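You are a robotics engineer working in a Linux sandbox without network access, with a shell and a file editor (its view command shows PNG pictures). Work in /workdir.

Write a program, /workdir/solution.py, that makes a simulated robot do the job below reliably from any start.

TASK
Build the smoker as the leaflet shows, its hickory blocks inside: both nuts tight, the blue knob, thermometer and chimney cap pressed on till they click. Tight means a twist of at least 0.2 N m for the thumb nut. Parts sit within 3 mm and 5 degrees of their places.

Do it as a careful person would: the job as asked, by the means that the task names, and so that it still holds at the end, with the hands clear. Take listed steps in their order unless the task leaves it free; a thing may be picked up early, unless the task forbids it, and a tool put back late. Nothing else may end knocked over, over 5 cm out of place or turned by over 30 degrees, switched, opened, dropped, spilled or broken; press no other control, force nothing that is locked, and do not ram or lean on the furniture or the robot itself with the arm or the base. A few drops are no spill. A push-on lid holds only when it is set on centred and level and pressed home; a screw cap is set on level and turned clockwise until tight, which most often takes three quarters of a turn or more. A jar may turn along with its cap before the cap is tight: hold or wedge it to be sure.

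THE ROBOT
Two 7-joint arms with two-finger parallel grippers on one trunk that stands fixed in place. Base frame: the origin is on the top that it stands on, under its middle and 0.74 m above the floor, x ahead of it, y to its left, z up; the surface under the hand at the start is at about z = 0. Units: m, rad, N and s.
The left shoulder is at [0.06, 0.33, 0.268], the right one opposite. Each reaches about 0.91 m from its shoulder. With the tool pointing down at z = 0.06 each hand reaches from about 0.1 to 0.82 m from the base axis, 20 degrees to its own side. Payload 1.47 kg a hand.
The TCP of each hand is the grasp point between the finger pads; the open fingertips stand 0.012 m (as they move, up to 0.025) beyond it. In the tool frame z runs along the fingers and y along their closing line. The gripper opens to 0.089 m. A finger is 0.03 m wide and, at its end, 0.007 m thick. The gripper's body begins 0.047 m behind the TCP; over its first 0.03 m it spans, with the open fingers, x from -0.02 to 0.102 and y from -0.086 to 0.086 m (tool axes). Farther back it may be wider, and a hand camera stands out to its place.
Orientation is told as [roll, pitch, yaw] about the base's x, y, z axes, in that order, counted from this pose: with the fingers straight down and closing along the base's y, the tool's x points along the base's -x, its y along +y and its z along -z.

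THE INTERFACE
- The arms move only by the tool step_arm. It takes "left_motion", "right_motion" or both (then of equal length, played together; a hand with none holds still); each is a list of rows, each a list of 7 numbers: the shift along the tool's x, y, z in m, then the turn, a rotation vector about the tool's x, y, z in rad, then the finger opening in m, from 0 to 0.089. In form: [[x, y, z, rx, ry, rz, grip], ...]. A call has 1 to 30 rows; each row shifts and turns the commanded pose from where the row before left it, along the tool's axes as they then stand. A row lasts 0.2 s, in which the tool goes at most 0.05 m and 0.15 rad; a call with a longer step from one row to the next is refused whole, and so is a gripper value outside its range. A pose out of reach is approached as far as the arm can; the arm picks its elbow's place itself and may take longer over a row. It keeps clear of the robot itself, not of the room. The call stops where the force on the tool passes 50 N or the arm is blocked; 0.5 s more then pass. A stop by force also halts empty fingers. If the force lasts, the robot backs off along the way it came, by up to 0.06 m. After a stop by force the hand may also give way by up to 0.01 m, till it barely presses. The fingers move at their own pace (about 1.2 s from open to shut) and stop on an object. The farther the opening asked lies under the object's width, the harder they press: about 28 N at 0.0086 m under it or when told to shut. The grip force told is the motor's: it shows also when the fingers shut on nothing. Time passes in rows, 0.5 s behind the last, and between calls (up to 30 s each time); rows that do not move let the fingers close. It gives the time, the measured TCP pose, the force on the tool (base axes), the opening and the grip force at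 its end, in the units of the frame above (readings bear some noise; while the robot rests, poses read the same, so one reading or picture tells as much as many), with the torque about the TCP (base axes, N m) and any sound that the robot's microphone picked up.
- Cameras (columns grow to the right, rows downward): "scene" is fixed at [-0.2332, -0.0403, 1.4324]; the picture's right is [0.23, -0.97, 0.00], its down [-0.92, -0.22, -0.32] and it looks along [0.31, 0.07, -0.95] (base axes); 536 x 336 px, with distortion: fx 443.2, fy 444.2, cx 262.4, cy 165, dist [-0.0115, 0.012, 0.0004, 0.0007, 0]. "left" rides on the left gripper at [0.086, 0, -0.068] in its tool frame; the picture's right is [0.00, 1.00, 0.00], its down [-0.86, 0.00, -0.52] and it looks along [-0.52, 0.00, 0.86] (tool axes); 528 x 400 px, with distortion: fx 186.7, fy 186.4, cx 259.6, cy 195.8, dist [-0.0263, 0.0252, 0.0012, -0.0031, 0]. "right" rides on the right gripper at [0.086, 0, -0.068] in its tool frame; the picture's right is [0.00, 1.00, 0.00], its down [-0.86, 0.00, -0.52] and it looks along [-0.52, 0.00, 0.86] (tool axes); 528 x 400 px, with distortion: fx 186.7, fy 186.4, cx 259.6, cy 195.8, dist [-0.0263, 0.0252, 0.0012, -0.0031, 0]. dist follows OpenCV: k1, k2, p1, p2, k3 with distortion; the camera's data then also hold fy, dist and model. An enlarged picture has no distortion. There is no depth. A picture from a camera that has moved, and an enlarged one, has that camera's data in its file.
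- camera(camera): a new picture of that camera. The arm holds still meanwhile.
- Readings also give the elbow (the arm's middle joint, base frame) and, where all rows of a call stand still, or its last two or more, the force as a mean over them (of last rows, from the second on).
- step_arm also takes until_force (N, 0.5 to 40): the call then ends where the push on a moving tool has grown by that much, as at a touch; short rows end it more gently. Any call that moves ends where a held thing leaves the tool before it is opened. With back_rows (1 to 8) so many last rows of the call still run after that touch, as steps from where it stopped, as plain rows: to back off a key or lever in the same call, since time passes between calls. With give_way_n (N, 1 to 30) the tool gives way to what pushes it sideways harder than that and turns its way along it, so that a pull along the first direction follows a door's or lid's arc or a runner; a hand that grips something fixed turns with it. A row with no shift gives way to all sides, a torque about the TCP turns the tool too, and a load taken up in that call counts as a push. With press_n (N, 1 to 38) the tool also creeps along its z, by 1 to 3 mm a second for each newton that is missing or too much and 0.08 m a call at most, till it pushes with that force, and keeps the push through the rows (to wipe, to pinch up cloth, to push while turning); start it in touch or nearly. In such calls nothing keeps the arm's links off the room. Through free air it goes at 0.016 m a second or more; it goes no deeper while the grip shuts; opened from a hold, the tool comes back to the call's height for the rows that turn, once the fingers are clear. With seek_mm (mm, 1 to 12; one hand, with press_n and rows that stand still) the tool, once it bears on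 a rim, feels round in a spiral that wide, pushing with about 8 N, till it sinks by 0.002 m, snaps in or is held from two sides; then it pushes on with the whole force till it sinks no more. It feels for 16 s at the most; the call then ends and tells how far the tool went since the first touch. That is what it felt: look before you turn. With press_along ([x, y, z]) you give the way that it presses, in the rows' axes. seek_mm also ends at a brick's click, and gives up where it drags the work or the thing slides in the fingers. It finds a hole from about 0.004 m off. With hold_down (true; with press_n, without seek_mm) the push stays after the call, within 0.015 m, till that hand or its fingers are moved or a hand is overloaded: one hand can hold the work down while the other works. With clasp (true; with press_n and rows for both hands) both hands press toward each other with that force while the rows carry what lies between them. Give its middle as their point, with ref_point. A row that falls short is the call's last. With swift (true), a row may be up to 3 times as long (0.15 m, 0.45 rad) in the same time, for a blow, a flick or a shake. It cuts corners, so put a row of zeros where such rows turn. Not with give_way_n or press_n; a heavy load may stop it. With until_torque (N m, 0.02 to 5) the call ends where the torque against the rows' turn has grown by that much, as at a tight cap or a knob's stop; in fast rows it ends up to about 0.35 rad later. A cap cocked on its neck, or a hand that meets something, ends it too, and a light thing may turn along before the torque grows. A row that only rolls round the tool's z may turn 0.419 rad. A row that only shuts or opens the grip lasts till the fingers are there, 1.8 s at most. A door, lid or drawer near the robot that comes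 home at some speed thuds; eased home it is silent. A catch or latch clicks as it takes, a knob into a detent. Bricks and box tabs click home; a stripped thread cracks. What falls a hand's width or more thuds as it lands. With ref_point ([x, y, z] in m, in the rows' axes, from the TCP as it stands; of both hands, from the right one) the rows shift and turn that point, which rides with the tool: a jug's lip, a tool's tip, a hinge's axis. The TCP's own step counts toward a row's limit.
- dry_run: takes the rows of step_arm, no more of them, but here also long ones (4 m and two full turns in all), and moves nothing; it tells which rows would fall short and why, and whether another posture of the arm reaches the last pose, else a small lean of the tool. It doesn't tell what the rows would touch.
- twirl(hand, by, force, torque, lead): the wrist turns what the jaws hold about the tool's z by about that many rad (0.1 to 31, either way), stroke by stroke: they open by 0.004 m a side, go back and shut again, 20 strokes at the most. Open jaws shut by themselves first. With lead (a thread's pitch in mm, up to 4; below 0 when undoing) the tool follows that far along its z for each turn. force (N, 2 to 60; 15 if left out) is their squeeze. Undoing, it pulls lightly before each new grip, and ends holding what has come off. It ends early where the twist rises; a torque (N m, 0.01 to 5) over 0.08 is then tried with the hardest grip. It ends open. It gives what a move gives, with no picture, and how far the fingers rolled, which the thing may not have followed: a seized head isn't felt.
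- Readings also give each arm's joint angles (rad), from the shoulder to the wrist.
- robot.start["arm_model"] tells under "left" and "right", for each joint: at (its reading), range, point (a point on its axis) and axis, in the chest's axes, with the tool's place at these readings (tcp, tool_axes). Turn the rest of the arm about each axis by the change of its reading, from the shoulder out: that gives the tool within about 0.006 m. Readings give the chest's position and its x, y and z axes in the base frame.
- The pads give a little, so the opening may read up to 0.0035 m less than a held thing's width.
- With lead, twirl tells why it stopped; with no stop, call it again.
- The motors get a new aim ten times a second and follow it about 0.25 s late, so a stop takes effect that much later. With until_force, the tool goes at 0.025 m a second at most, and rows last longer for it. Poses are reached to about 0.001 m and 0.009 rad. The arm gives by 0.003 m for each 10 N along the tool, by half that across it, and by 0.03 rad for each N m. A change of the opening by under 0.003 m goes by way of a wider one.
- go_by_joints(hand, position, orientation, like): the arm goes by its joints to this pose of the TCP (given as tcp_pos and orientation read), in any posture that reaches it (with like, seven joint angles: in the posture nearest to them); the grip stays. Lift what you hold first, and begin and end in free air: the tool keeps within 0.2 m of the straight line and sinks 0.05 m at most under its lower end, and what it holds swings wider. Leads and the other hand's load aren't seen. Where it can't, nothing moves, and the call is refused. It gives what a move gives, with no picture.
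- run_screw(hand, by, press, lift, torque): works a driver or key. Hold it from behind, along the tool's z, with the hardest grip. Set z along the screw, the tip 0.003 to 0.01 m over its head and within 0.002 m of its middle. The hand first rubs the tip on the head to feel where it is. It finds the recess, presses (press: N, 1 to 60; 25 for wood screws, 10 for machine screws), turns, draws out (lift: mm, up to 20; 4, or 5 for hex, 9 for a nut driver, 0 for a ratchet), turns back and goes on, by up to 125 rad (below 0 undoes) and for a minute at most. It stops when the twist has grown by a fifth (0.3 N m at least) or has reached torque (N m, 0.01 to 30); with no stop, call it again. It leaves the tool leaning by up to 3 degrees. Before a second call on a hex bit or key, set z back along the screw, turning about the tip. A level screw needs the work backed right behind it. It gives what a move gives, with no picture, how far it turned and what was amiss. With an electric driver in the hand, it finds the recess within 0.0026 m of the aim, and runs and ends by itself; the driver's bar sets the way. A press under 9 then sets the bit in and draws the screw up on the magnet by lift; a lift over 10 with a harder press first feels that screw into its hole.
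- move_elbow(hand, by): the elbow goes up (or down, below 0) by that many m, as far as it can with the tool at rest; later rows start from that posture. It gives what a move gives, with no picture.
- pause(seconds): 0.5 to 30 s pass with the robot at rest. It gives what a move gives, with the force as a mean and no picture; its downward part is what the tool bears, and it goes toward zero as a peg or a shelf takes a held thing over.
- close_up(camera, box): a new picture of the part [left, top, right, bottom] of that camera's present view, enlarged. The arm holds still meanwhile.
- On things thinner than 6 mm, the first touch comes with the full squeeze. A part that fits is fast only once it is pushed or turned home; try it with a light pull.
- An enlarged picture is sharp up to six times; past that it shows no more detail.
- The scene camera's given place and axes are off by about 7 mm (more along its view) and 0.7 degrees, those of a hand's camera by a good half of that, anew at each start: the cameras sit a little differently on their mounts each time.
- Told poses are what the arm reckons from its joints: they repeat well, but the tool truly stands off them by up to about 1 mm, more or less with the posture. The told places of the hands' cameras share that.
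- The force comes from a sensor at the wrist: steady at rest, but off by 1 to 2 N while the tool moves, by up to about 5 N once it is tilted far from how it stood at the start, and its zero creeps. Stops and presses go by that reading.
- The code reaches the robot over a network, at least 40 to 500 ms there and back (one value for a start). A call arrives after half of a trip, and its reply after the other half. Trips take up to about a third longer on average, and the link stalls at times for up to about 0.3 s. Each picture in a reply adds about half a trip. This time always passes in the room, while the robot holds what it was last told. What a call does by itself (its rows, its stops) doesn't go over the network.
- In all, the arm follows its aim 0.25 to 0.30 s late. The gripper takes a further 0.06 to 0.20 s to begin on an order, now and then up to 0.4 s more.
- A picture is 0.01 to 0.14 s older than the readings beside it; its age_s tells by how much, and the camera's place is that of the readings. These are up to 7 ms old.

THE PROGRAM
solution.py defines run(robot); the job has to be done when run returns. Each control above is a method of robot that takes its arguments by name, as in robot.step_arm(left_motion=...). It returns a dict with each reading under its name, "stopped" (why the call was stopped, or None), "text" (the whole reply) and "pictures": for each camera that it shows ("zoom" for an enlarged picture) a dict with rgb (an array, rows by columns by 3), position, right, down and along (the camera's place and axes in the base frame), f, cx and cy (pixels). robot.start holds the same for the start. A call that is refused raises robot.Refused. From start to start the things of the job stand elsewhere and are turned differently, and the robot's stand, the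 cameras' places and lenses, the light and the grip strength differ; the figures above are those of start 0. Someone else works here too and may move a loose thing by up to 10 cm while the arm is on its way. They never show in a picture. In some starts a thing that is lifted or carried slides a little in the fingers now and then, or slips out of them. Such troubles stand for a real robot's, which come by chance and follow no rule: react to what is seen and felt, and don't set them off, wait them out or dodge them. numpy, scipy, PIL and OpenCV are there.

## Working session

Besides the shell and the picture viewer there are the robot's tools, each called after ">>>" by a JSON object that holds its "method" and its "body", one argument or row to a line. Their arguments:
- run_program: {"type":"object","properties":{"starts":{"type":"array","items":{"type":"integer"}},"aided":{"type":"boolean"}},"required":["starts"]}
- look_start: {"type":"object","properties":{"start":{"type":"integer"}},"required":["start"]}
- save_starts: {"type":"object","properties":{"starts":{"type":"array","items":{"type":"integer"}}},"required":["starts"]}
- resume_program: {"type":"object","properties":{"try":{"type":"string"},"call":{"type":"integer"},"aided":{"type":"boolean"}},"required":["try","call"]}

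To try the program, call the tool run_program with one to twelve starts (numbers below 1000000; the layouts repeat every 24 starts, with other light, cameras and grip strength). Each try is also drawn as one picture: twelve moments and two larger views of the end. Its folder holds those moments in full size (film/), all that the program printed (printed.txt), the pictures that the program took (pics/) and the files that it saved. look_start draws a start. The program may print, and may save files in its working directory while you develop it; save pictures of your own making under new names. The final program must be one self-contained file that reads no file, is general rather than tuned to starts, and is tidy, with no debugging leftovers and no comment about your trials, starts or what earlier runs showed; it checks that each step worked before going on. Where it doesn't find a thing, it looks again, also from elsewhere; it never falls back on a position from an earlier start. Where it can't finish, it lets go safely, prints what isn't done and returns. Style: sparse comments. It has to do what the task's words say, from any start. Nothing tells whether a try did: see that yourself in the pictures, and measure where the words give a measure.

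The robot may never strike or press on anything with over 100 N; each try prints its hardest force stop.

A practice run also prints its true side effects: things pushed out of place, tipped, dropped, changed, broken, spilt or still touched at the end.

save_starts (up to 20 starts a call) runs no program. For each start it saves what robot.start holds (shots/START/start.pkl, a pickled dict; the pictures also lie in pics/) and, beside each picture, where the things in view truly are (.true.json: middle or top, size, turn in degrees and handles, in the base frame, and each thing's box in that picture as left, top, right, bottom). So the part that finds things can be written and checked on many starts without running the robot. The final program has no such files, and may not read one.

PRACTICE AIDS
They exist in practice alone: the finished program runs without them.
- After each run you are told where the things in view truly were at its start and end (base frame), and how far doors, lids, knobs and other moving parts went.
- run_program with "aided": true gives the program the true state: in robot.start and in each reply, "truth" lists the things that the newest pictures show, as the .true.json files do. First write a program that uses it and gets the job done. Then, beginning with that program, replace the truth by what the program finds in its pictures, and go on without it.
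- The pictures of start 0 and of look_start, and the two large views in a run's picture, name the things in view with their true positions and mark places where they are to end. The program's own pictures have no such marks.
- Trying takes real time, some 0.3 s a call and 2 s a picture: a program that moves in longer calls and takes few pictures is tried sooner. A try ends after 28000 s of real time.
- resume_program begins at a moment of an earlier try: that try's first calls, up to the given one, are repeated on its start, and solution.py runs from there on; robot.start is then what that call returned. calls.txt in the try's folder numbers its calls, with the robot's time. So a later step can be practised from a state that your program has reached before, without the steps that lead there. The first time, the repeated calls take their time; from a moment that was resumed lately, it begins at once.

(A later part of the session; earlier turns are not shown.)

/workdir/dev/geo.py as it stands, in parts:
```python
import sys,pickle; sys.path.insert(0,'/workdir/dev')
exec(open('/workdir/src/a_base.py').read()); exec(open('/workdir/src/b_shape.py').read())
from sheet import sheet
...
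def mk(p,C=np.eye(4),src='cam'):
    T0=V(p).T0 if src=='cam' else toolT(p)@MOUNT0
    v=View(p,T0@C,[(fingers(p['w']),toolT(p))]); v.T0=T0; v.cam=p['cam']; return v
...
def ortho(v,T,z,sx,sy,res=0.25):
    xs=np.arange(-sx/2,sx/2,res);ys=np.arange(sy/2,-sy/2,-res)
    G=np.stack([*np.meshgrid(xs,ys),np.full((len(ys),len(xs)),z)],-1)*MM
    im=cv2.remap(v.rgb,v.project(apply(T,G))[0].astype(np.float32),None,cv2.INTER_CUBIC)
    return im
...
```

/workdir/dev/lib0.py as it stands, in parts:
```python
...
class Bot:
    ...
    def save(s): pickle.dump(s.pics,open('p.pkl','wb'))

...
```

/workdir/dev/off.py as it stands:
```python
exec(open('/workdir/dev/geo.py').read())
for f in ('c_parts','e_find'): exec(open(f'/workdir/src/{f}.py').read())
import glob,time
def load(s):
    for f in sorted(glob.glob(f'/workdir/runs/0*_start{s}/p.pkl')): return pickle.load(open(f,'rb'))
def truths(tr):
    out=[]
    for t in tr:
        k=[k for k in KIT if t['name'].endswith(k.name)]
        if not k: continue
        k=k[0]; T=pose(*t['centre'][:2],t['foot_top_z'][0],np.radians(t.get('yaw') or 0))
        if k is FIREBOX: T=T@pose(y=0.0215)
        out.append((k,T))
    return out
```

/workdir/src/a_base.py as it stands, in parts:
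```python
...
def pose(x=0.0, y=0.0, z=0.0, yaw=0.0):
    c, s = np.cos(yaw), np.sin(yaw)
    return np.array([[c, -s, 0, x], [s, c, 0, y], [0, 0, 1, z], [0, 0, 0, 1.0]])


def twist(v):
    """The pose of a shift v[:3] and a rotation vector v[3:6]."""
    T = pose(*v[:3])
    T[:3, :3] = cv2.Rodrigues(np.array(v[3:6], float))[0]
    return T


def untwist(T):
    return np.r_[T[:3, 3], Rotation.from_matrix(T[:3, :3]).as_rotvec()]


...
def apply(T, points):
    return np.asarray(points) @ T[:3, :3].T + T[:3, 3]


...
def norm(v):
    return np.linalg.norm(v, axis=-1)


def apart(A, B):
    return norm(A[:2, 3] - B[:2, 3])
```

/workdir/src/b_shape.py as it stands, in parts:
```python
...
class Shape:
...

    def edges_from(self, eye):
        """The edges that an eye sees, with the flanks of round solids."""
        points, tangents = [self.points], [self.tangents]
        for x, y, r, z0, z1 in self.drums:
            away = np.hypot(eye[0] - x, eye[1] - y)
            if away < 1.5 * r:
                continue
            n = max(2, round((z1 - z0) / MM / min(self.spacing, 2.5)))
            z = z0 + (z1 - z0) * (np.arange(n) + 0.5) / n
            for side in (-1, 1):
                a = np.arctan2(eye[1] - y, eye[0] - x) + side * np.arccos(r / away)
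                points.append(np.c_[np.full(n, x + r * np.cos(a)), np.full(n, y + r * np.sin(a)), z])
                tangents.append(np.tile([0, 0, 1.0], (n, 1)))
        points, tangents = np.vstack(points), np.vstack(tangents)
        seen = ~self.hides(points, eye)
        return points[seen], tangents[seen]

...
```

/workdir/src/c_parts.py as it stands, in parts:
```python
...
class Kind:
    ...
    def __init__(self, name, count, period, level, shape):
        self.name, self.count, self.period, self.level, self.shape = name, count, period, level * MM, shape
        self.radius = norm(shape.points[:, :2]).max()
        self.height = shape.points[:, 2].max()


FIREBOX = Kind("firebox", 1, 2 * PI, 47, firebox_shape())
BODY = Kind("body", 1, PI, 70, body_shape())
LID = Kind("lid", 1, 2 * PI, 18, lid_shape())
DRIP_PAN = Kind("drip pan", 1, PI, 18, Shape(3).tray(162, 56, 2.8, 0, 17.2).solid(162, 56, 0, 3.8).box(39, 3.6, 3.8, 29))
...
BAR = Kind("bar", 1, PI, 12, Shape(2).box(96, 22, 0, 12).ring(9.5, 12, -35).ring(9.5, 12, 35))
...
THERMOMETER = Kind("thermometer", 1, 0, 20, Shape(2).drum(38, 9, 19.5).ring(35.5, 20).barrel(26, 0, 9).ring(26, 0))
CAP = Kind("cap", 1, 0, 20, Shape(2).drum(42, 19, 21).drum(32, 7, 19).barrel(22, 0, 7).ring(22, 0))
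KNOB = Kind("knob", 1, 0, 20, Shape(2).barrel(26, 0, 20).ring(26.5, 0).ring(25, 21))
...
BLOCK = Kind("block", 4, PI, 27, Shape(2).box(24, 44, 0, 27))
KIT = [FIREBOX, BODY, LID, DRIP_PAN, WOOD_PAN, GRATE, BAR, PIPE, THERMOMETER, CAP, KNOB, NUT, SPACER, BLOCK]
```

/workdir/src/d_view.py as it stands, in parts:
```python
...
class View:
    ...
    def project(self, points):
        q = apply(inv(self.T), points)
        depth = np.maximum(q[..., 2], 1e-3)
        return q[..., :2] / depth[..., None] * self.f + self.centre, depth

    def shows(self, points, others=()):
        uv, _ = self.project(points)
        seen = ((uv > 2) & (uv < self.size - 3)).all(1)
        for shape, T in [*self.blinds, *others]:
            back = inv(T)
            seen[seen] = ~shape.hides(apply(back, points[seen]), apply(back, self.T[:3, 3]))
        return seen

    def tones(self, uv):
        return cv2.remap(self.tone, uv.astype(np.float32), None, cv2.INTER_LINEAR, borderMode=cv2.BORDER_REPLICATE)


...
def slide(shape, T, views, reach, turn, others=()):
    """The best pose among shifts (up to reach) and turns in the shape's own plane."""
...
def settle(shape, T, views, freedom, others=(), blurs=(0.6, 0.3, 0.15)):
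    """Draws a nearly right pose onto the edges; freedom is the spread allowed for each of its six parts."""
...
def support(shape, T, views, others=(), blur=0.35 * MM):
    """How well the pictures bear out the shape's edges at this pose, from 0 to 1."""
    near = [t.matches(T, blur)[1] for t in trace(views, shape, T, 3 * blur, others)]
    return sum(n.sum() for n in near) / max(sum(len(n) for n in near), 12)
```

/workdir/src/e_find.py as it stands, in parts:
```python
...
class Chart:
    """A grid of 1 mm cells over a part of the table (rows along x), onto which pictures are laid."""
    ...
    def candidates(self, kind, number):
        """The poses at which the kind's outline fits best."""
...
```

```bash
cd /workdir && cat >> src/d_view.py <<'E'


def calibrate(shape, T, views):
    """Corrects views of one part on the table, taken all round by one camera; gives the correction and the pose."""
    told, error = [view.T for view in views], np.zeros(9)

    def corrected(error):
        for view, pose_told in zip(views, told):
            view.T = pose_told @ twist(error[:6])
        return T @ pose(*error[6:8], 0, error[8])

    for reach in (16 * MM, 5 * MM, 2 * MM):
        guess, sightings = corrected(error), []
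        for view in views:
            seen = slide(shape, guess, [view], reach, 2.5 * reach)
            seen = settle(shape, seen, [view], reach * np.array([1, 1, 0.5, 1, 1, 2]), blurs=(1.5, 0.7, 0.3, 0.15))
            points = shape.edges_from(apply(inv(seen), view.T[:3, 3]))[0]
            points = points[view.shows(apply(seen, points))][::8]
            sightings.append((view, points, view.project(apply(seen, points))[0]))

        def misfit(error):
            guess = corrected(error)
            off = [(view.project(apply(guess, points))[0] - uv).ravel() for view, points, uv in sightings]
            return np.concatenate([*off, error / 0.01])

        error = least_squares(misfit, error, loss="soft_l1", x_scale=0.01).x
    return twist(error[:6]), corrected(error)
E
cat > /tmp/c.py <<'E'
exec(open('/workdir/dev/off.py').read())
cal={}
for s in range(24,48):
    d=load(s); tr=dict(truths(d['truth0']))
    for side in('left','right'):
        ps=[p for p in d['pics'] if p['tag'].startswith('cal') and p['cam']==side]
        if len(ps)<3: print(s,side,'few'); continue
        k=FIREBOX if 'firebox' in ps[0]['tag'] else BODY
        vs=[mk(p) for p in ps]; t=time.time()
        T0=tr[k]@pose(*np.random.uniform(-.006,.006,2),0,np.random.uniform(-.02,.02))
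        C,T=calibrate(k.shape,T0,vs); cal[s,side]=C
        print(s,side,k.name,len(vs),(untwist(C)*1000).round(1),(untwist(inv(tr[k])@T)[[0,1,5]]*1000).round(1),np.array([support(k.shape,T,[v]) for v in vs]),'%.1fs'%(time.time()-t))
pickle.dump(cal,open('/workdir/dev/cal.pkl','wb'))
E
python3 /tmp/c.py
```

```text
24 left firebox 4 [ 1.3 -3.6  2.1  5.1  0.6  1.4] [-1.  -0.3 -6.3] [0.72 0.7  0.74 0.71] 0.8s
24 right firebox 4 [-0.9 -0.5  2.9 -2.7  8.8 -6.9] [-1.4 -0.3  3.4] [0.71 0.74 0.71 0.72] 0.7s
25 left firebox 4 [  2.6  -3.   -3.7   1.9   4.5 -15.1] [-0.9  1.3 10.7] [0.62 0.7  0.7  0.58] 0.9s
25 right firebox 4 [  2.3   0.   -3.5   3.2  -5.9 -11.8] [-0.6  1.3  1.8] [0.67 0.6  0.64 0.64] 0.8s
26 left firebox 4 [-7.6  4.   1.8 -3.3  3.5 -4.2] [ 1.   1.2 11.2] [0.67 0.72 0.67 0.67] 0.8s
26 right firebox 4 [-4.9  3.3 -1.5  4.3  1.9  4. ] [ 1.   0.4 -4.1] [0.61 0.61 0.64 0.65] 0.8s
27 left firebox 4 [-1.7  1.3 -3.  -3.4 -7.6  1.7] [0.9 0.7 6.1] [0.62 0.66 0.66 0.67] 0.9s
27 right firebox 4 [-1.7  1.7  7.4  6.  -7.2  5.3] [ 1.4  0.9 -4.6] [0.71 0.65 0.72 0.73] 0.8s
28 left firebox 4 [-0.1  6.5 -4.3  6.7  4.4 14.1] [ 0.3 -0.  -8.4] [0.64 0.67 0.7  0.66] 0.9s
28 right firebox 4 [ -1.9  -7.7   2.3   3.9 -12.3  12.2] [ 0.9 -0.8 -7. ] [0.77 0.75 0.71 0.72] 0.8s
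29 left firebox 4 [ 1.4 -5.6 -4.1 -0.9 -2.9  2.8] [-0.3  0.6 -4.4] [0.72 0.76 0.71 0.73] 0.9s
29 right firebox 4 [ 1.6  4.5 -6.3  1.5  0.5  1.6] [-0.   0.8 -1.2] [0.73 0.73 0.72 0.69] 0.9s
30 left firebox 4 [  2.8  -1.6   4.   -5.9 -11.9  -6.6] [ 0.5 -0.  -5.7] [0.65 0.71 0.63 0.64] 0.8s
30 right body 4 [ 2.7 -2.5 -3.4 -1.7 -1.7  7.6] [0.7 0.1 3.9] [0.8  0.68 0.76 0.63] 0.6s
31 left firebox 4 [-1.7  3.5 -1.   8.7  1.3  3.2] [-0.2 -0.7  2.2] [0.62 0.56 0.55 0.55] 1.0s
31 right firebox 4 [ 3.8  2.2  8.  -0.6 -2.6  0.5] [-0.7 -1.   1.1] [0.58 0.58 0.67 0.68] 1.0s
32 left firebox 4 [ 0.7  1.6  3.3 -2.5 -0.1 -2. ] [ 0.8  1.2 -4.9] [0.63 0.67 0.56 0.59] 0.8s
32 right body 4 [-0.4 -6.   0.4 -2.7 -5.8  2. ] [ 0.   0.4 -5.2] [0.72 0.69 0.67 0.65] 0.6s
33 left firebox 4 [ 0.4  2.6 -1.3  6.1  0.9  5.6] [  0.1  -1.3 -11.2] [0.52 0.56 0.53 0.54] 0.9s
33 right firebox 4 [-1.2 -3.6  2.1  4.  -1.4  0.6] [ -0.1  -0.9 -11.8] [0.62 0.65 0.63 0.65] 1.0s
34 left firebox 4 [  3.7  -2.5  -5.1   0.  -10.8   5.8] [0.7 1.9 2.6] [0.7  0.65 0.72 0.73] 0.9s
34 right firebox 4 [ 2.2 -1.  -6.4  6.2 -2.1  0.3] [0.2 1.2 2.9] [0.57 0.62 0.6  0.66] 0.8s
35 left firebox 4 [-1.1  2.7 -1.5  4.7  1.1 -4.5] [-0.1  2.   2.4] [0.67 0.67 0.6  0.62] 0.9s
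35 right firebox 4 [-0.9  2.9 -0.5  9.   0.1 12.2] [ 0.3  1.4 -8.4] [0.63 0.56 0.6  0.66] 0.8s
36 left firebox 4 [  2.2  -1.5   4.1 -11.1   1.8  -5.8] [ 0.4 -0.7  9. ] [0.65 0.71 0.7  0.71] 0.8s
36 right firebox 4 [ 3.7 -1.6 -2.  -0.2 -2.9 12.5] [ 0.7 -0.4 -3.6] [0.68 0.66 0.7  0.67] 0.8s
37 left firebox 4 [ -0.7  -1.1 -10.3   2.7 -10.5   6.1] [  1.5   1.  -11.5] [0.67 0.7  0.67 0.71] 0.8s
37 right firebox 4 [ 4.   0.7  4.2  3.7 -6.1  1.6] [0.9 1.1 0.3] [0.73 0.69 0.7  0.7 ] 0.8s
38 left firebox 4 [ -1.4  -1.2  -8.1   3.5  -0.1 -10.5] [-2.1  1.4  6.4] [0.69 0.68 0.7  0.67] 0.8s
38 right firebox 4 [ 2.2  1.6  2.4  3.7 -2.8  5. ] [-1.1  1.7 -7.3] [0.7  0.66 0.65 0.69] 0.9s
39 left firebox 4 [ 2.3 -3.4 -4.4 -3.4 11.5 -2.9] [ 1.  -0.2 -1.9] [0.67 0.67 0.63 0.6 ] 0.9s
39 right firebox 4 [ 0.6 -5.5 -3.  -4.9 -3.9  3.1] [  0.3  -0.1 -12.8] [0.71 0.71 0.68 0.71] 0.9s
40 left firebox 4 [ 1.2  2.5  6.2  7.6 -0.  -7.9] [-0.5  1.6 10.6] [0.68 0.68 0.64 0.68] 0.9s
40 right firebox 4 [  1.1   3.8   1.5   0.8   3.6 -10.6] [0.1 0.7 7.3] [0.71 0.63 0.69 0.66] 0.9s
41 left firebox 4 [-0.9  1.6 -1.3 -6.8  3.2  1.8] [-1.5  0.5 -5.7] [0.72 0.67 0.68 0.65] 0.9s
41 right firebox 4 [ 0.   0.3 -4.  -0.7  6.3  2.3] [-1.5 -0.1 -5.2] [0.71 0.67 0.68 0.72] 1.0s
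42 left firebox 4 [ 2.3 -0.2  2.5 -4.3 -1.7 12.1] [ 1.1  1.  -8.6] [0.64 0.64 0.64 0.73] 0.9s
42 right body 4 [-0.8 -0.2 -3.  -0.5 -9.   9.4] [ 0.5  0.9 -2.5] [0.71 0.7  0.7  0.68] 0.6s
43 left firebox 4 [-1.3  2.9  1.7  8.   3.5 -2.8] [ 0.8 -0.3 -3.8] [0.67 0.67 0.67 0.66] 0.9s
43 right firebox 4 [-3.9 -1.4 -3.3  0.1 -2.5 -3.5] [ 0.6 -0.6 -3.1] [0.72 0.69 0.7  0.7 ] 0.8s
44 left firebox 4 [ 0.  -1.6 -0.3  2.5  2.4 -4.4] [-0.4 -0.2  3.9] [0.61 0.59 0.57 0.54] 0.9s
44 right firebox 4 [ 0.3 -0.4 -5.9 -6.2 -1.8 -0.2] [-0.6 -0.1 -6.9] [0.61 0.57 0.56 0.6 ] 0.9s
45 left firebox 4 [ 3.2  3.9 -1.8 -4.4 -1.1 -4.2] [-1.2 -0.3 -2.9] [0.67 0.73 0.68 0.68] 0.9s
45 right body 4 [ 1.5  1.2 -4.9  5.4  6.4  8. ] [ -0.9  -0.2 -14.7] [0.8  0.73 0.79 0.7 ] 0.5s
46 left firebox 4 [ -1.7  -0.1 -11.2  -1.2  -1.6   4.1] [-0.4 -0.1 -0.4] [0.73 0.72 0.73 0.71] 0.9s
46 right firebox 4 [-4.7 -4.8 -5.8 -2.   2.3 -0.9] [-0.4  0.9  1.4] [0.68 0.71 0.72 0.67] 0.8s
47 left firebox 4 [ 2.  -0.7 -4.2 -2.2 -6.3 -1. ] [ 0.9  0.4 -1.2] [0.65 0.65 0.64 0.63] 0.8s
47 right firebox 3 [ 4.4 -1.7  1.3  7.9 -0.2  6.3] [ 0.8 -0.2 -5.3] [0.63 0.62 0.65] 0.5s
```

```bash
cd /workdir && cat > /tmp/c.py <<'E'
exec(open('/workdir/dev/off.py').read())
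cal={}
for s in range(24,48):
    d=load(s); tr=dict(truths(d['truth0'])); o=[]
    for side in('left','right'):
        ps=[p for p in d['pics'] if p['tag'].startswith('cal') and p['cam']==side]
        k=FIREBOX if 'firebox' in ps[0]['tag'] else BODY
        vs=[mk(p) for p in ps]; t=time.time()
        sv=[mk(p) for p in d['pics'] if p['tag']=='survey' and p['cam']==side]
        vs+=[v for v in sv if v.shows(apply(tr[k],k.shape.points)).mean()>0.8]
        T0=tr[k]@pose(*np.random.uniform(-.006,.006,2),0,np.random.uniform(-.02,.02))
        C,T=calibrate(k.shape,T0,vs); cal[s,side]=C
        o+=[k.name,len(vs),(untwist(inv(tr[k])@T)[[0,1,5]]*1000).round(1),np.array([support(k.shape,T,[v]) for v in vs]).min().round(2)]
    print(s,*o)
pickle.dump(cal,open('/workdir/dev/cal.pkl','wb'))
E
python3 /tmp/c.py
```

```text
24 firebox 4 [-1.1 -0.3 -5.6] 0.7 firebox 7 [-1.4 -0.3  1.4] 0.55
25 firebox 5 [-0.6  1.3 -0.3] 0.59 firebox 6 [-0.5  1.3  0.7] 0.61
26 firebox 5 [ 1.3  1.2 -5.6] 0.65 firebox 5 [0.8 0.4 3.6] 0.48
27 firebox 4 [ 1.1  0.7 -5.9] 0.63 firebox 7 [1.2 0.9 2.6] 0.57
28 firebox 5 [ 0.2 -0.  -2.3] 0.6 firebox 6 [ 0.7 -0.8  3.8] 0.63
29 firebox 4 [-0.6  0.6 12. ] 0.71 firebox 8 [-0.   0.8  0.6] 0.56
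30 firebox 7 [ 0.5  0.  -5.4] 0.61 body 6 [0.7 0.1 7. ] 0.63
31 firebox 5 [-0.1 -0.6 -2.7] 0.51 firebox 6 [-0.6 -1.  -3.3] 0.48
32 firebox 6 [ 0.8  1.2 -3.1] 0.56 body 6 [0.  0.4 0.8] 0.5
33 firebox 6 [ 0.  -1.3 -8.7] 0.48 firebox 5 [-0.2 -0.9 -7.2] 0.62
34 firebox 4 [ 0.5  1.9 10. ] 0.65 firebox 5 [ 0.5  1.2 -7.6] 0.45
35 firebox 6 [-0.  2. -3.] 0.52 firebox 6 [ 0.2  1.2 -1.9] 0.54
36 firebox 4 [ 0.4 -0.7  8.7] 0.65 firebox 8 [ 0.5 -0.4  5.2] 0.57
37 firebox 4 [1.2 1.1 3.8] 0.67 firebox 6 [0.7 1.1 6.4] 0.64
38 firebox 4 [-1.9  1.4 -2.9] 0.67 firebox 6 [-1.4  1.7  1.6] 0.65
39 firebox 4 [ 0.9 -0.2 -1.7] 0.6 firebox 8 [ 0.2 -0.1 -7.8] 0.61
40 firebox 4 [-0.2  1.6 -0.2] 0.64 firebox 8 [0.3 0.7 2.4] 0.62
41 firebox 4 [-1.4  0.5 -7.7] 0.65 firebox 7 [-1.4 -0.1 -6.4] 0.62
42 firebox 6 [0.9 1.  0.7] 0.64 body 6 [ 0.4  0.9 -0.7] 0.51
43 firebox 4 [ 0.8 -0.3 -4.3] 0.66 firebox 8 [ 0.7 -0.6 -6.6] 0.61
44 firebox 4 [-0.4 -0.2  3.3] 0.54 firebox 6 [-0.7 -0.1 -2.7] 0.49
45 firebox 8 [-1.1 -0.3 -6.2] 0.6 body 6 [-0.9 -0.2 -9.1] 0.54
46 firebox 4 [-0.6 -0.1  6.8] 0.71 firebox 6 [-0.3  0.9 -1.4] 0.6
47 firebox 5 [ 1.   0.4 -4.4] 0.56 firebox 4 [ 0.5 -0.2  9.7] 0.59
```

```bash
cd /workdir && cat >> dev/off.py <<'E'
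CAL=pickle.load(open('/workdir/dev/cal.pkl','rb'))
def survey(s):
    d=load(s); return [mk(p,CAL[s,p['cam']]) for p in d['pics'] if p['tag']=='survey'],truths(d['truth0']),d
E
cat > /tmp/m.py <<'E'
exec(open('/workdir/dev/off.py').read())
rows=[]
for s in range(24,48,2):
    vs,tr,d=survey(s); row=[]
    for k,T in tr:
        if k in(BAR,BLOCK):
            vv=sorted([v for v in vs if v.shows(apply(T,k.shape.points)).all()],key=lambda v:apart(v.T,T))
            for j in range(2):
                row.append(ortho(vv[j],pose(*T[:2,3]),k.level*1000,100,66,0.78) if j<len(vv) else np.zeros_like(row[-1]))
    rows.append(np.hstack(row))
w=max(r.shape[1] for r in rows)
Image.fromarray(np.vstack([np.pad(r,((0,0),(0,w-r.shape[1]),(0,0))) for r in rows])).save('/tmp/o.png')
E
python3 /tmp/m.py
```

```text
(no output)
```

View /tmp/o.png

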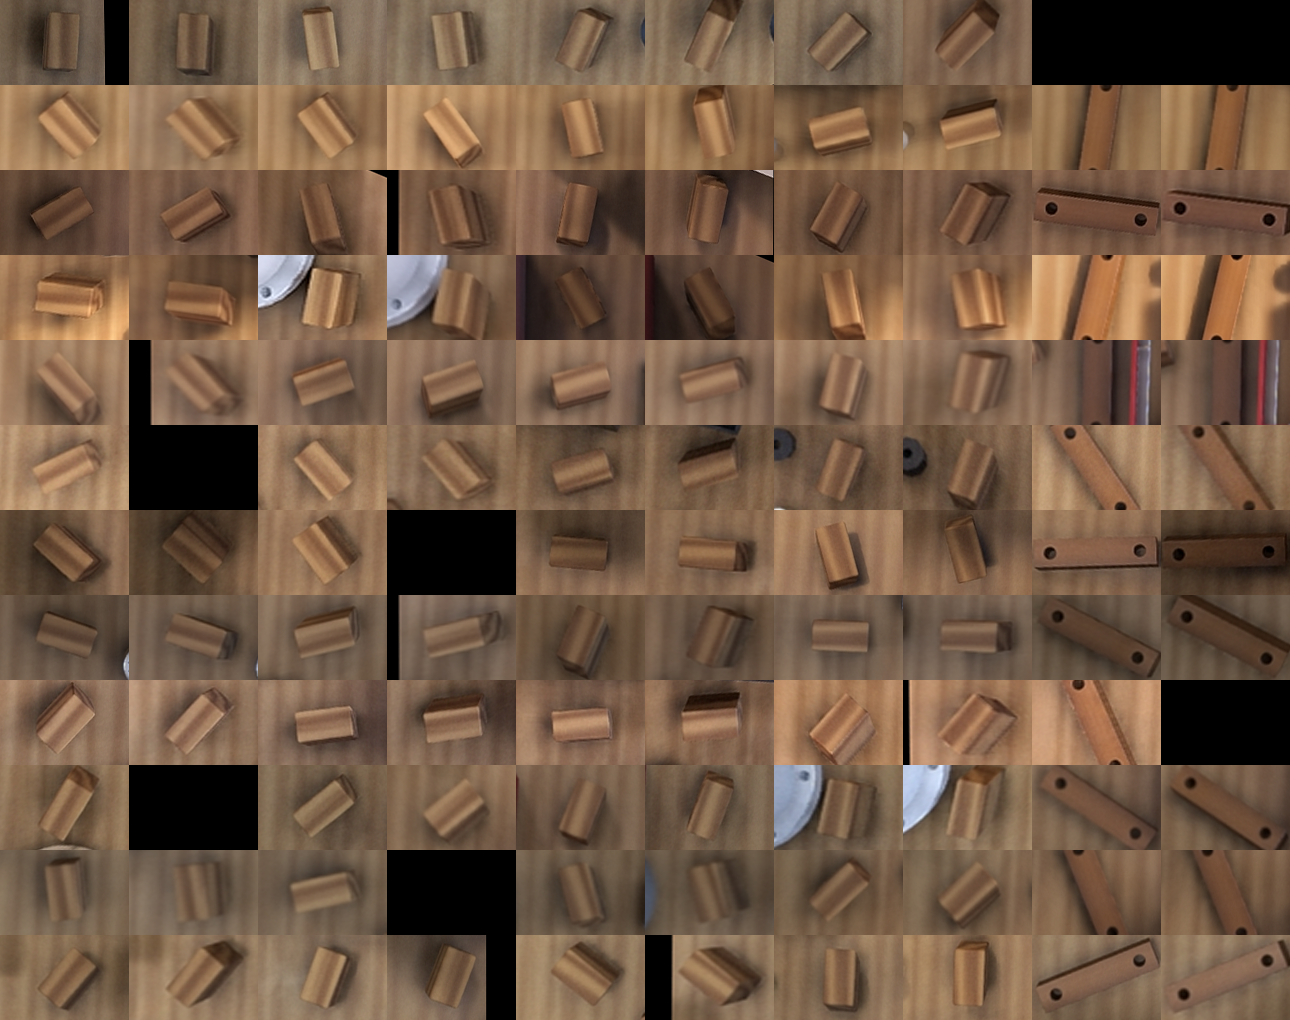

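```bash
cd /workdir && python3 - <<'E'
s=open('src/b_shape.py').read()
s=s.replace('''    def edges_from(self, eye):''','''    def heights(self, xy):
        """The height of the topmost solid at each place, or -1."""
        inside = ((xy[:, None] >= self.boxes[:, 0, :2]) & (xy[:, None] <= self.boxes[:, 1, :2])).all(-1)
        within = norm(xy[:, None] - self.drums[:, :2]) <= self.drums[:, 2]
        return np.where(np.c_[inside, within], np.r_[self.boxes[:, 1, 2], self.drums[:, 4]], -1).max(1)

    def edges_from(self, eye):''')
open('src/b_shape.py','w').write(s)
s=open('src/c_parts.py').read()
s=s.replace('''        self.height = shape.points[:, 2].max()
''','''        self.height = shape.points[:, 2].max()
        grid = np.mgrid[-0.8:0.8:9j, -0.8:0.8:9j].reshape(2, -1).T * shape.points[:, :2].max(0)
        grid = np.vstack([grid, shape.boxes.mean(1)[:, :2]])
        tops = shape.heights(grid)
        self.face = np.c_[grid, tops][tops > 0]
''')
open('src/c_parts.py','w').write(s)
E
cat > /tmp/f.py <<'E'
exec(open('/workdir/dev/off.py').read())
FLAT=np.array([3*MM,3*MM,0,0,0,0.1])
def colours(k,T,vs):
    a=np.arange(48)*2.4; r=k.radius+np.linspace(8,30,48)*MM; ring=np.c_[r*np.cos(a),r*np.sin(a),0*a]
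    F=[];S=[]
    for v in vs:
        p=apply(T,k.face); p=p[v.shows(p,[(k.shape,T)])]; q=apply(T,ring); q=q[v.shows(q,[(k.shape,T)])]
        if len(p)<2 or len(q)<5: continue
        f=np.median(v.tones(v.project(p)[0][None])[0],0); s=v.tones(v.project(q)[0][None])[0]
        dd=norm((s-v.table)[:,1:]); s=np.median(s[dd<=np.median(dd)],0)
        F.append(f-s);S.append(s-v.table)
    return (np.median(F,0),np.median(S,0)) if F else (np.zeros(3),np.ones(3))
out=[]
for s in range(int(sys.argv[1]),48,2):
    vs,tr,d=survey(s)
    for cam in('left','right'):
        t=np.median(np.vstack([v.tone[::8,::8].reshape(-1,3) for v in vs if v.cam==cam]),0)
        al=np.vstack([v.tone[::8,::8].reshape(-1,3) for v in vs if v.cam==cam])
        t=np.median(al[al[:,2]>np.percentile(al[:,2],50)],0)
        for _ in range(5): t=np.median(al[norm((al-t)[:,1:])<0.12],0)
        for v in vs:
            if v.cam==cam: v.table=t
    ch=Chart(vs,(-0.06,-0.55),(0.7,0.88))
    for k in KIT:
        c=ch.candidates(k,40 if k in(BLOCK,BAR) else 16)
        for i,T in enumerate(c):
            vv=sorted([v for v in vs if v.shows(apply(T,k.face)).mean()>0.8],key=lambda v:apart(v.T,T))[:4]
            T2=settle(k.shape,T,vv,FLAT,blurs=(1.2,0.6)) if vv else T
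            e=min([apart(T2,X) for kk,X in tr if kk is k]+[9])
            th=ortho(vv[0],pose(*T2[:2,3]),k.level*1000,k.radius*2600,k.radius*2600,k.radius*2600/48)[:48,:48] if vv else np.zeros((48,48,3),np.uint8)
            out.append(dict(s=s,k=k.name,i=i,T=T2,e=e,score=ch.last[i],sup=[support(k.shape,T2,[v]) for v in vv],col=colours(k,T2,vv),th=th))
pickle.dump(out,open(f'/tmp/feat{sys.argv[1]}.pkl','wb'))
E
export OMP_NUM_THREADS=1 OPENBLAS_NUM_THREADS=1; time (python3 /tmp/f.py 24 & python3 /tmp/f.py 25; wait)
cat > /tmp/g.py <<'E'
exec(open('/workdir/dev/off.py').read())
F=pickle.load(open('/tmp/feat24.pkl','rb'))+pickle.load(open('/tmp/feat25.pkl','rb'))
for k in KIT:
    t=[f for f in F if f['k']==k.name and f['e']<0.005]
    if not t: continue
    n=sum(kk is k for s in range(24,48) for kk,_ in truths(pickle.load(open(f'/workdir/shots/{s-24}/start.pkl','rb')).get('truth',[])))
    c=np.array([f['col'][0] for f in t]); su=np.array([f['col'][1] for f in t])
    print(k.name,len(t),'rank',max(f['i'] for f in t),'score',np.percentile([f['score'] for f in t],[0,50]),'sup',np.percentile([np.mean(f['sup']) for f in t if f['sup']],[0,50]),'col',np.median(c,0),c.std(0),'sur',abs(su).max(0))
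rows=[]
for k in(THERMOMETER,CAP,KNOB):
    for j in range(4): rows.append(np.hstack([sorted([f for f in F if f['k']==k.name and f['s']==s],key=lambda f:-f['score']-np.mean(f['sup'] or [0])+3*norm(f['col'][1][1:]))[j]['th'] for s in range(24,48)]))
Image.fromarray(np.vstack(rows)).save('/tmp/o.png')
E
python3 /tmp/g.py
```

```text
firebox 24 rank 0 score [0.69 0.74] sup [0.46 0.57] col [-0.52 -0.22 -0.34] [0.09 0.02 0.04] sur [0.12 0.03 0.02]
body 24 rank 0 score [0.57 0.8 ] sup [0.47 0.67] col [-0.22  0.46 -0.03] [0.1  0.13 0.04] sur [1. 1. 1.]
lid 24 rank 0 score [0.54 0.61] sup [0.45 0.6 ] col [-0.38  0.74  0.06] [0.04 0.05 0.03] sur [0.28 0.02 0.02]
drip pan 24 rank 0 score [0.76 0.82] sup [0.38 0.59] col [ 0.19 -0.21 -0.36] [0.13 0.03 0.04] sur [0.22 0.03 0.04]
wood pan 24 rank 0 score [0.75 0.79] sup [0.47 0.67] col [ 0.02 -0.24 -0.41] [0.12 0.03 0.04] sur [0.08 0.03 0.04]
grate 48 rank 1 score [0.69 0.75] sup [0.43 0.56] col [ 0.11 -0.18 -0.29] [0.15 0.04 0.05] sur [0.23 0.02 0.05]
bar 24 rank 11 score [0.45 0.61] sup [0.51 0.67] col [-0.21  0.12  0.08] [0.07 0.06 0.05] sur [0.53 0.03 0.05]
pipe 21 rank 0 score [0.86 0.92] sup [0.45 0.63] col [-0.17 -0.14 -0.26] [0.11 0.03 0.05] sur [0.17 0.04 0.09]
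thermometer 1 rank 0 score [0.91 0.91] sup [0.47 0.47] col [ 0.32 -0.24 -0.37] [0. 0. 0.] sur [0.16 0.01 0.01]
cap 2 rank 1 score [0.62 0.64] sup [0.7  0.75] col [-0.51 -0.24 -0.43] [0.05 0.01 0.02] sur [0.05 0.01 0.  ]
knob 1 rank 0 score [0.93 0.93] sup [0.47 0.47] col [-0.21 -0.72 -1.11] [0. 0. 0.] sur [0.1  0.01 0.01]
nut 26 rank 1 score [0.78 0.87] sup [0.43 0.69] col [-0.53 -0.23 -0.39] [0.06 0.02 0.03] sur [0.17 0.03 0.04]
spacer 46 rank 1 score [0.78 0.89] sup [0.43 0.61] col [ 0.11 -0.19 -0.33] [0.16 0.03 0.05] sur [0.3  0.06 0.11]
block 97 rank 34 score [0.4  0.64] sup [0.32 0.53] col [-0.02  0.06  0.06] [0.07 0.01 0.01] sur [0.32 0.05 0.11]
real	2m43.216s
user	5m17.475s
sys	0m2.097s
```

View /tmp/o.png

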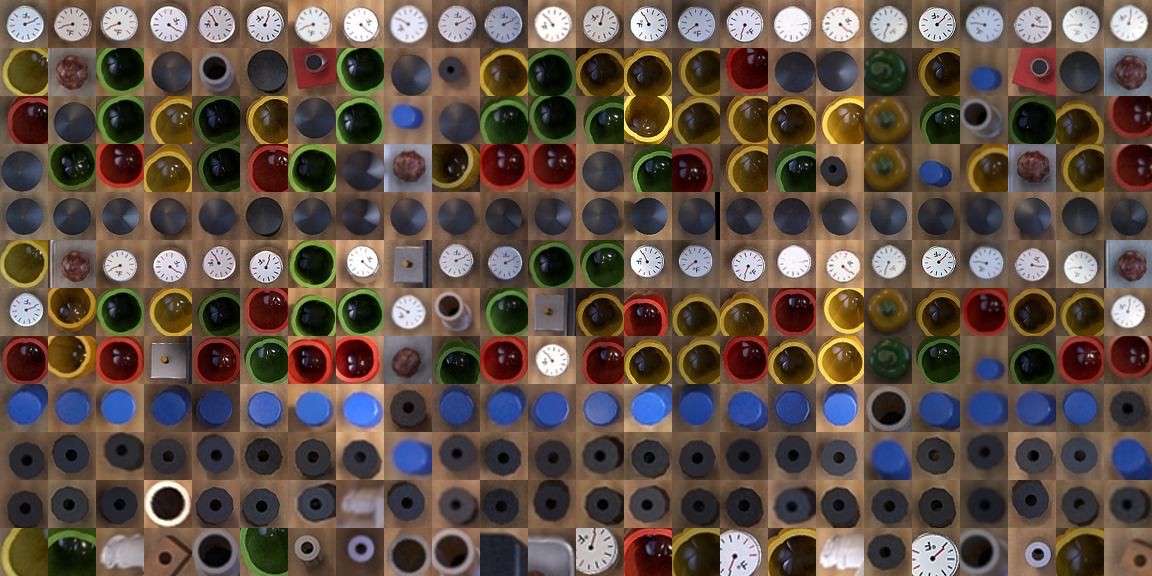

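```bash
cd /workdir && cat > /tmp/g.py <<'E'
exec(open('/workdir/dev/off.py').read())
F=pickle.load(open('/tmp/feat24.pkl','rb'))+pickle.load(open('/tmp/feat25.pkl','rb'))
COL={'firebox':(-.52,-.22,-.34),'body':(-.22,.5,-.03),'lid':(-.38,.74,.06),'drip pan':(.19,-.21,-.36),'wood pan':(.02,-.24,-.41),'grate':(.11,-.18,-.29),'bar':(-.21,.14,.09),'pipe':(-.17,-.14,-.26),'thermometer':(.4,-.24,-.37),'cap':(-.45,-.24,-.43),'knob':(-.2,-.7,-1.1),'nut':(-.53,-.23,-.39),'spacer':(.11,-.19,-.33),'block':(-.02,.06,.06)}
for f in F:
    c=np.array(COL[f['k']]); sp=np.array([.25,.08,.08])+0.2*norm(c[1:])*np.array([0,1,1])
    f['pen']=0.1*norm((f['col'][0]-c)/sp)**2; f['pen2']=0.1*(norm(f['col'][1][1:])/0.12)**2
    f['tot']=f['score']+np.mean(f['sup'] or [0.5])-f['pen']-f['pen2']
res={k.name:([],[]) for k in KIT}
for s in range(24,48):
    acc=[]
    for k in KIT:
        n=0
        for f in sorted([f for f in F if f['k']==k.name and f['s']==s],key=lambda f:-f['tot']):
            if any((abs(apply(inv(T),f['T'][:3,3])[:2])<abs(kk.shape.points[:,:2]).max(0)+0.005).all() for kk,T in acc): continue
            if n<k.count: acc.append((k,f['T'])); res[k.name][0].append(f); n+=1
            else: res[k.name][1].append(f); break
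rows=[]
for k in KIT:
    a,b=res[k.name]; a.sort(key=lambda f:f['tot']); b.sort(key=lambda f:-f['tot'])
    c=np.array([f['col'][0] for f in a])
    print(k.name,[(f['s'],round(float(f['tot']),2),int(min(f['e']*1000,99))) for f in a[:4]],'|',[(f['s'],round(float(f['tot']),2),int(min(f['e']*1000,99))) for f in b[:3]],np.median(c,0))
    rows.append(np.hstack([f['th'] for f in a[:6]+b[:6]]))
Image.fromarray(np.vstack(rows)).save('/tmp/o.png')
E
python3 /tmp/g.py
```

```text
firebox [(44, 1.17, 0), (47, 1.17, 0), (34, 1.17, 2), (46, 1.19, 0)] | [(26, 0.57, 99), (31, 0.51, 99), (35, 0.51, 99)] [-0.52 -0.22 -0.34]
body [(39, 0.34, 38), (42, 1.18, 1), (34, 1.19, 2), (47, 1.24, 1)] | [(27, 0.64, 99), (47, 0.57, 99), (43, 0.54, 99)] [-0.23  0.46 -0.03]
lid [(39, 1.06, 1), (44, 1.07, 1), (27, 1.09, 0), (46, 1.1, 2)] | [(43, -0.54, 99), (44, -0.56, 97), (39, -0.6, 99)] [-0.38  0.74  0.06]
drip pan [(47, 1.04, 0), (25, 1.13, 0), (28, 1.25, 1), (26, 1.25, 0)] | [(45, 1.03, 85), (24, 0.91, 99), (28, 0.9, 89)] [ 0.19 -0.21 -0.36]
wood pan [(32, 0.6, 99), (39, 0.7, 99), (34, 1.21, 2), (26, 1.23, 0)] | [(37, 0.73, 99), (41, 0.69, 99), (27, 0.66, 99)] [ 0.02 -0.24 -0.41]
grate [(29, 0.89, 12), (41, 0.97, 1), (31, 1.13, 0), (31, 1.15, 0)] | [(41, 0.58, 99), (47, 0.56, 99), (46, 0.47, 99)] [ 0.11 -0.18 -0.29]
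bar [(32, 0.65, 99), (24, 0.99, 2), (36, 1.06, 1), (33, 1.1, 1)] | [(27, 0.97, 99), (41, 0.91, 99), (43, 0.9, 99)] [-0.2   0.12  0.08]
pipe [(41, 0.19, 99), (47, 0.4, 99), (24, 0.57, 99), (34, 1.36, 2)] | [(40, 0.77, 99), (46, 0.72, 99), (33, 0.68, 99)] [-0.19 -0.15 -0.26]
thermometer [(26, 1.23, 99), (47, 1.34, 99), (34, 1.35, 99), (31, 1.36, 99)] | [(42, 0.76, 99), (25, 0.7, 99), (34, 0.61, 99)] [ 0.54 -0.23 -0.35]
cap [(47, 1.01, 99), (26, 1.16, 99), (43, 1.26, 99), (34, 1.26, 99)] | [(37, 0.61, 99), (43, 0.56, 99), (44, 0.52, 99)] [-0.52 -0.25 -0.4 ]
knob [(30, 1.06, 99), (47, 1.12, 99), (42, 1.16, 99), (31, 1.21, 99)] | [(30, 0.59, 99), (33, 0.54, 99), (41, 0.48, 99)] [-0.17 -0.65 -1.05]
nut [(24, 0.15, 99), (34, 1.21, 2), (31, 1.24, 99), (34, 1.33, 99)] | [(28, 0.53, 99), (33, 0.45, 99), (31, 0.33, 99)] [-0.55 -0.22 -0.39]
spacer [(24, 0.55, 99), (32, 0.63, 99), (36, 0.68, 99), (26, 1.14, 1)] | [(33, 1.02, 99), (45, 0.76, 99), (31, 0.74, 99)] [ 0.11 -0.19 -0.33]
block [(44, 0.84, 1), (44, 0.87, 1), (34, 0.91, 1), (35, 0.94, 0)] | [(41, 1.0, 99), (36, 0.96, 99), (26, 0.95, 1)] [-0.02  0.06  0.06]
```

View /tmp/o.png

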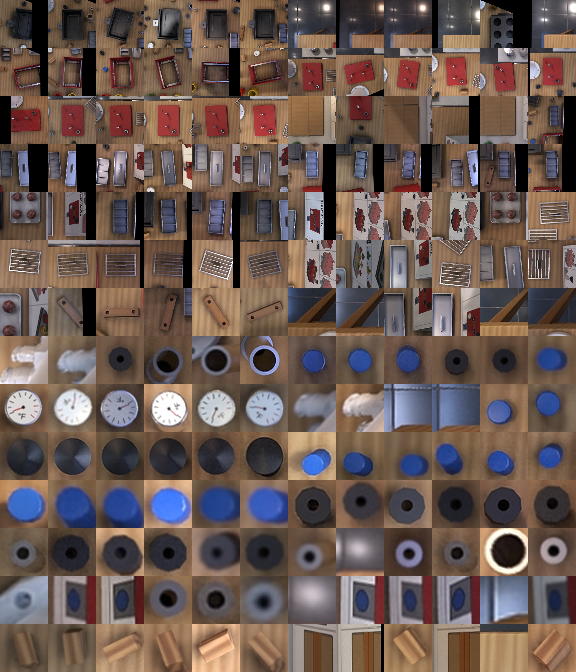

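```bash
cd /workdir && cat > /tmp/m.py <<'E'
exec(open('/workdir/dev/off.py').read())
st=pickle.load(open('shots/3/start.pkl','rb'))
for k,v in st['arm_model']['left'].items(): print(k,np.array(v).round(3).tolist())
print(st['arm_model']['right']['range'],list(st.keys()))
for s in (41,47,24,32,36):
    print(s,[(k.name,T[:2,3].round(3).tolist()) for k,T in truths(load(s)['truth0']) if k in(PIPE,SPACER)])
for s in range(24):
    st=pickle.load(open(f'shots/{s}/start.pkl','rb')); T=dict(truths(load(s+24)['truth0']))[FIREBOX]; p=apply(T,[0,-.088,0])[:2]
    print(s,st['left_tcp_pos'],st['right_tcp_pos'],T[:2,3],'r',np.array([norm(T[:2,3]-[.06,y]) for y in(.33,-.33)]),'peg',np.array([norm(p-[.06,y]) for y in(.33,-.33)]))
vs,tr,d=survey(26)
im=[]
for v in vs:
    for y in(.33,-.33):
        c=np.array([.06,y,0])
        if v.shows(c[None]+[0,0,0.04]).all():
            a=np.arctan2(*(v.T[:2,3]-c[:2])[::-1]); T=pose(*c[:2],0.06,a+PI/2)@twist([0,0,0,PI/2,0,0])
            im.append(grid(ortho(v,T,0,200,200,0.6),200,200,0.6,0,60,20))
Image.fromarray(np.hstack(im[:4])).save('/tmp/o.png')
E
python3 /tmp/m.py
```

```text
at [-0.741, -0.613, 0.428, 2.27, 0.244, 1.445, 2.728]
range [[-3.054, 3.054], [-2.025, 2.059], [-3.054, 3.054], [-0.052, 3.159], [-3.054, 3.054], [-1.658, 3.107], [-3.054, 3.054]]
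point [[0.06, 0.33, 0.0], [0.06, 0.33, 0.0], [-0.064, 0.216, 0.24], [-0.021, 0.226, 0.267], [0.306, 0.35, 0.299], [0.306, 0.35, 0.299], [0.376, 0.381, 0.202]]
axis [[0.0, 0.0, -1.0], [-0.675, 0.738, 0.0], [0.425, 0.388, -0.818], [-0.364, 0.9, 0.239], [-0.908, -0.4, 0.125], [-0.403, 0.915, -0.001], [-0.001, 0.001, 1.0]]Traceback (most recent call last):
  File "/tmp/m.py", line 3, in <module>
    for k,v in st['arm_model']['left'].items(): print(k,np.array(v).round(3).tolist())
                                                        ~~~~~~~~~~~~~~~~~^^^
numpy._core._exceptions._UFuncOutputCastingError: Cannot cast ufunc 'multiply' output from dtype('float64') to dtype('bool') with casting rule 'same_kind'
```

View /tmp/o.png

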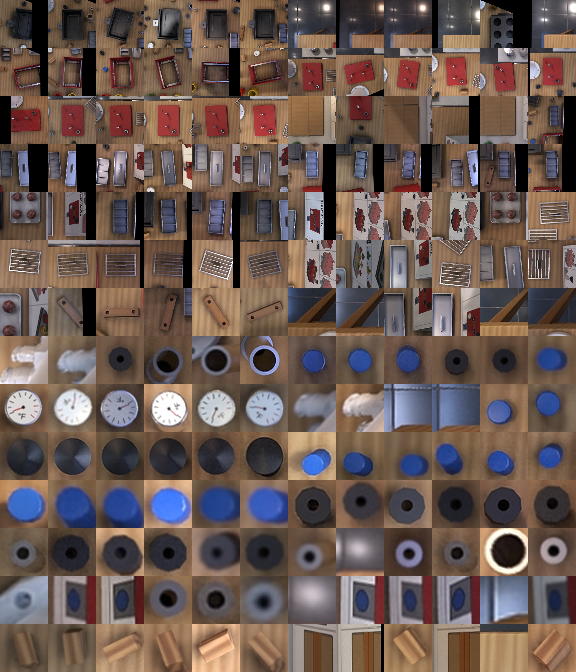

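```bash
cd /workdir && sed -i "s/^for k,v in st\['arm_model'\].*/print({k:v for k,v in st['arm_model']['left'].items() if k not in('at','range','point','axis')})/" /tmp/m.py && python3 /tmp/m.py
```

```text
{'slides': [False, False, False, False, False, False, False], 'tcp': [0.3759, 0.3805, 0.052], 'tool_axes': [[-1.0, -0.0019, -0.0007], [-0.0019, 1.0, -0.0011], [0.0007, -0.0011, -1.0]]}
[[-3.05433, 3.05433], [-2.02458, 2.05949], [-3.05433, 3.05433], [-0.05236, 3.15905], [-3.05433, 3.05433], [-1.65806, 3.10669], [-3.05433, 3.05433]] ['stopped', 'text', 'time_s', 'left_tcp_pos', 'left_orientation', 'left_contact_force', 'left_wrist_torque', 'left_grip_width', 'left_grip_force', 'left_joint angles', 'left_elbow', 'right_tcp_pos', 'right_orientation', 'right_contact_force', 'right_wrist_torque', 'right_grip_width', 'right_grip_force', 'right_joint angles', 'right_elbow', 'chest position', 'chest axes', 'pictures', 'arm_model']
41 [('spacer', [0.195, -0.164])]
47 [('spacer', [0.376, 0.283]), ('spacer', [0.418, 0.493]), ('pipe', [0.365, 0.218])]
24 [('spacer', [0.083, 0.226]), ('spacer', [0.063, 0.15]), ('pipe', [0.419, 0.013])]
32 [('spacer', [0.401, 0.392]), ('spacer', [0.525, 0.372]), ('pipe', [0.083, 0.466])]
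36 [('spacer', [0.416, 0.078]), ('spacer', [0.43, 0.147]), ('pipe', [0.381, 0.259])]
0 [0.454, 0.4291, 0.3331] [0.3883, 0.0525, 0.3263] [0.31 0.03] r [0.39 0.43] peg [0.35 0.39]
1 [0.371, 0.5228, 0.3374] [0.4626, 0.0103, 0.3336] [0.26 0.17] r [0.25 0.54] peg [0.19 0.52]
2 [0.3803, 0.5161, 0.2888] [0.4597, 0.0537, 0.2613] [0.3 0.1] r [0.33 0.49] peg [0.27 0.46]
3 [0.3758, 0.3809, 0.3199] [0.4609, -0.0424, 0.3537] [ 0.25 -0.03] r [0.4  0.36] peg [0.37 0.32]
4 [0.4003, 0.5001, 0.3172] [0.463, 0.0003, 0.3362] [0.31 0.12] r [0.32 0.52] peg [0.26 0.48]
5 [0.3652, 0.2846, 0.3133] [0.4623, -0.0243, 0.3088] [0.32 0.02] r [0.4  0.43] peg [0.36 0.39]
6 [0.3773, 0.5411, 0.3584] [0.5499, -0.3304, 0.1791] [0.32 0.32] r [0.26 0.7 ] peg [0.17 0.67]
7 [0.384, 0.3699, 0.2958] [0.4624, 0.018, 0.3133] [0.31 0.12] r [0.32 0.52] peg [0.26 0.48]
8 [0.3671, 0.521, 0.3593] [0.4552, 0.0846, 0.2896] [0.31 0.33] r [0.25 0.7 ] peg [0.16 0.67]
9 [0.3695, 0.5237, 0.329] [0.4911, 0.0094, 0.3118] [0.31 0.24] r [0.27 0.62] peg [0.19 0.59]
10 [0.5029, 0.4173, 0.3075] [0.3814, -0.089, 0.3196] [0.29 0.07] r [0.35 0.46] peg [0.28 0.45]
11 [0.3155, 0.4378, 0.2845] [0.4604, 0.0425, 0.3443] [0.32 0.15] r [0.32 0.54] peg [0.25 0.51]
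12 [0.3942, 0.3938, 0.3248] [0.4627, 0.0022, 0.2851] [0.32 0.04] r [0.39 0.45] peg [0.34 0.41]
13 [0.396, 0.4461, 0.2804] [0.4623, 0.0261, 0.3311] [0.29 0.03] r [0.38 0.43] peg [0.33 0.39]
14 [0.3872, 0.5108, 0.3384] [0.3909, -0.0284, 0.3197] [0.31 0.03] r [0.39 0.43] peg [0.35 0.39]
15 [0.391, 0.2473, 0.3467] [0.3845, -0.0754, 0.3358] [ 0.32 -0.07] r [0.48 0.37] peg [0.44 0.31]
16 [0.369, 0.2798, 0.3143] [0.3898, -0.0367, 0.3346] [0.32 0.02] r [0.4  0.44] peg [0.35 0.4 ]
17 [0.3746, 0.2718, 0.3029] [0.5448, -0.0463, 0.2606] [ 0.24 -0.02] r [0.39 0.36] peg [0.37 0.32]
18 [0.3784, 0.5176, 0.3181] [0.3903, 0.0311, 0.3282] [0.31 0.42] r [0.27 0.8 ] peg [0.19 0.77]
19 [0.3742, 0.3875, 0.3036] [0.4626, 0.0283, 0.2666] [0.32 0.03] r [0.39 0.45] peg [0.34 0.4 ]
20 [0.3409, 0.313, 0.3499] [0.4625, 0.0158, 0.3412] [ 0.27 -0.01] r [0.4  0.38] peg [0.36 0.35]
21 [0.3418, 0.5056, 0.3593] [0.3855, 0.0689, 0.3563] [0.32 0.34] r [0.26 0.72] peg [0.17 0.69]
22 [0.35, 0.3035, 0.3395] [0.5224, -0.0151, 0.2551] [0.31 0.02] r [0.4  0.43] peg [0.35 0.39]
23 [0.4181, 0.4812, 0.2636] [0.4565, 0.0769, 0.2724] [0.26 0.17] r [0.25 0.54] peg [0.19 0.52]
```

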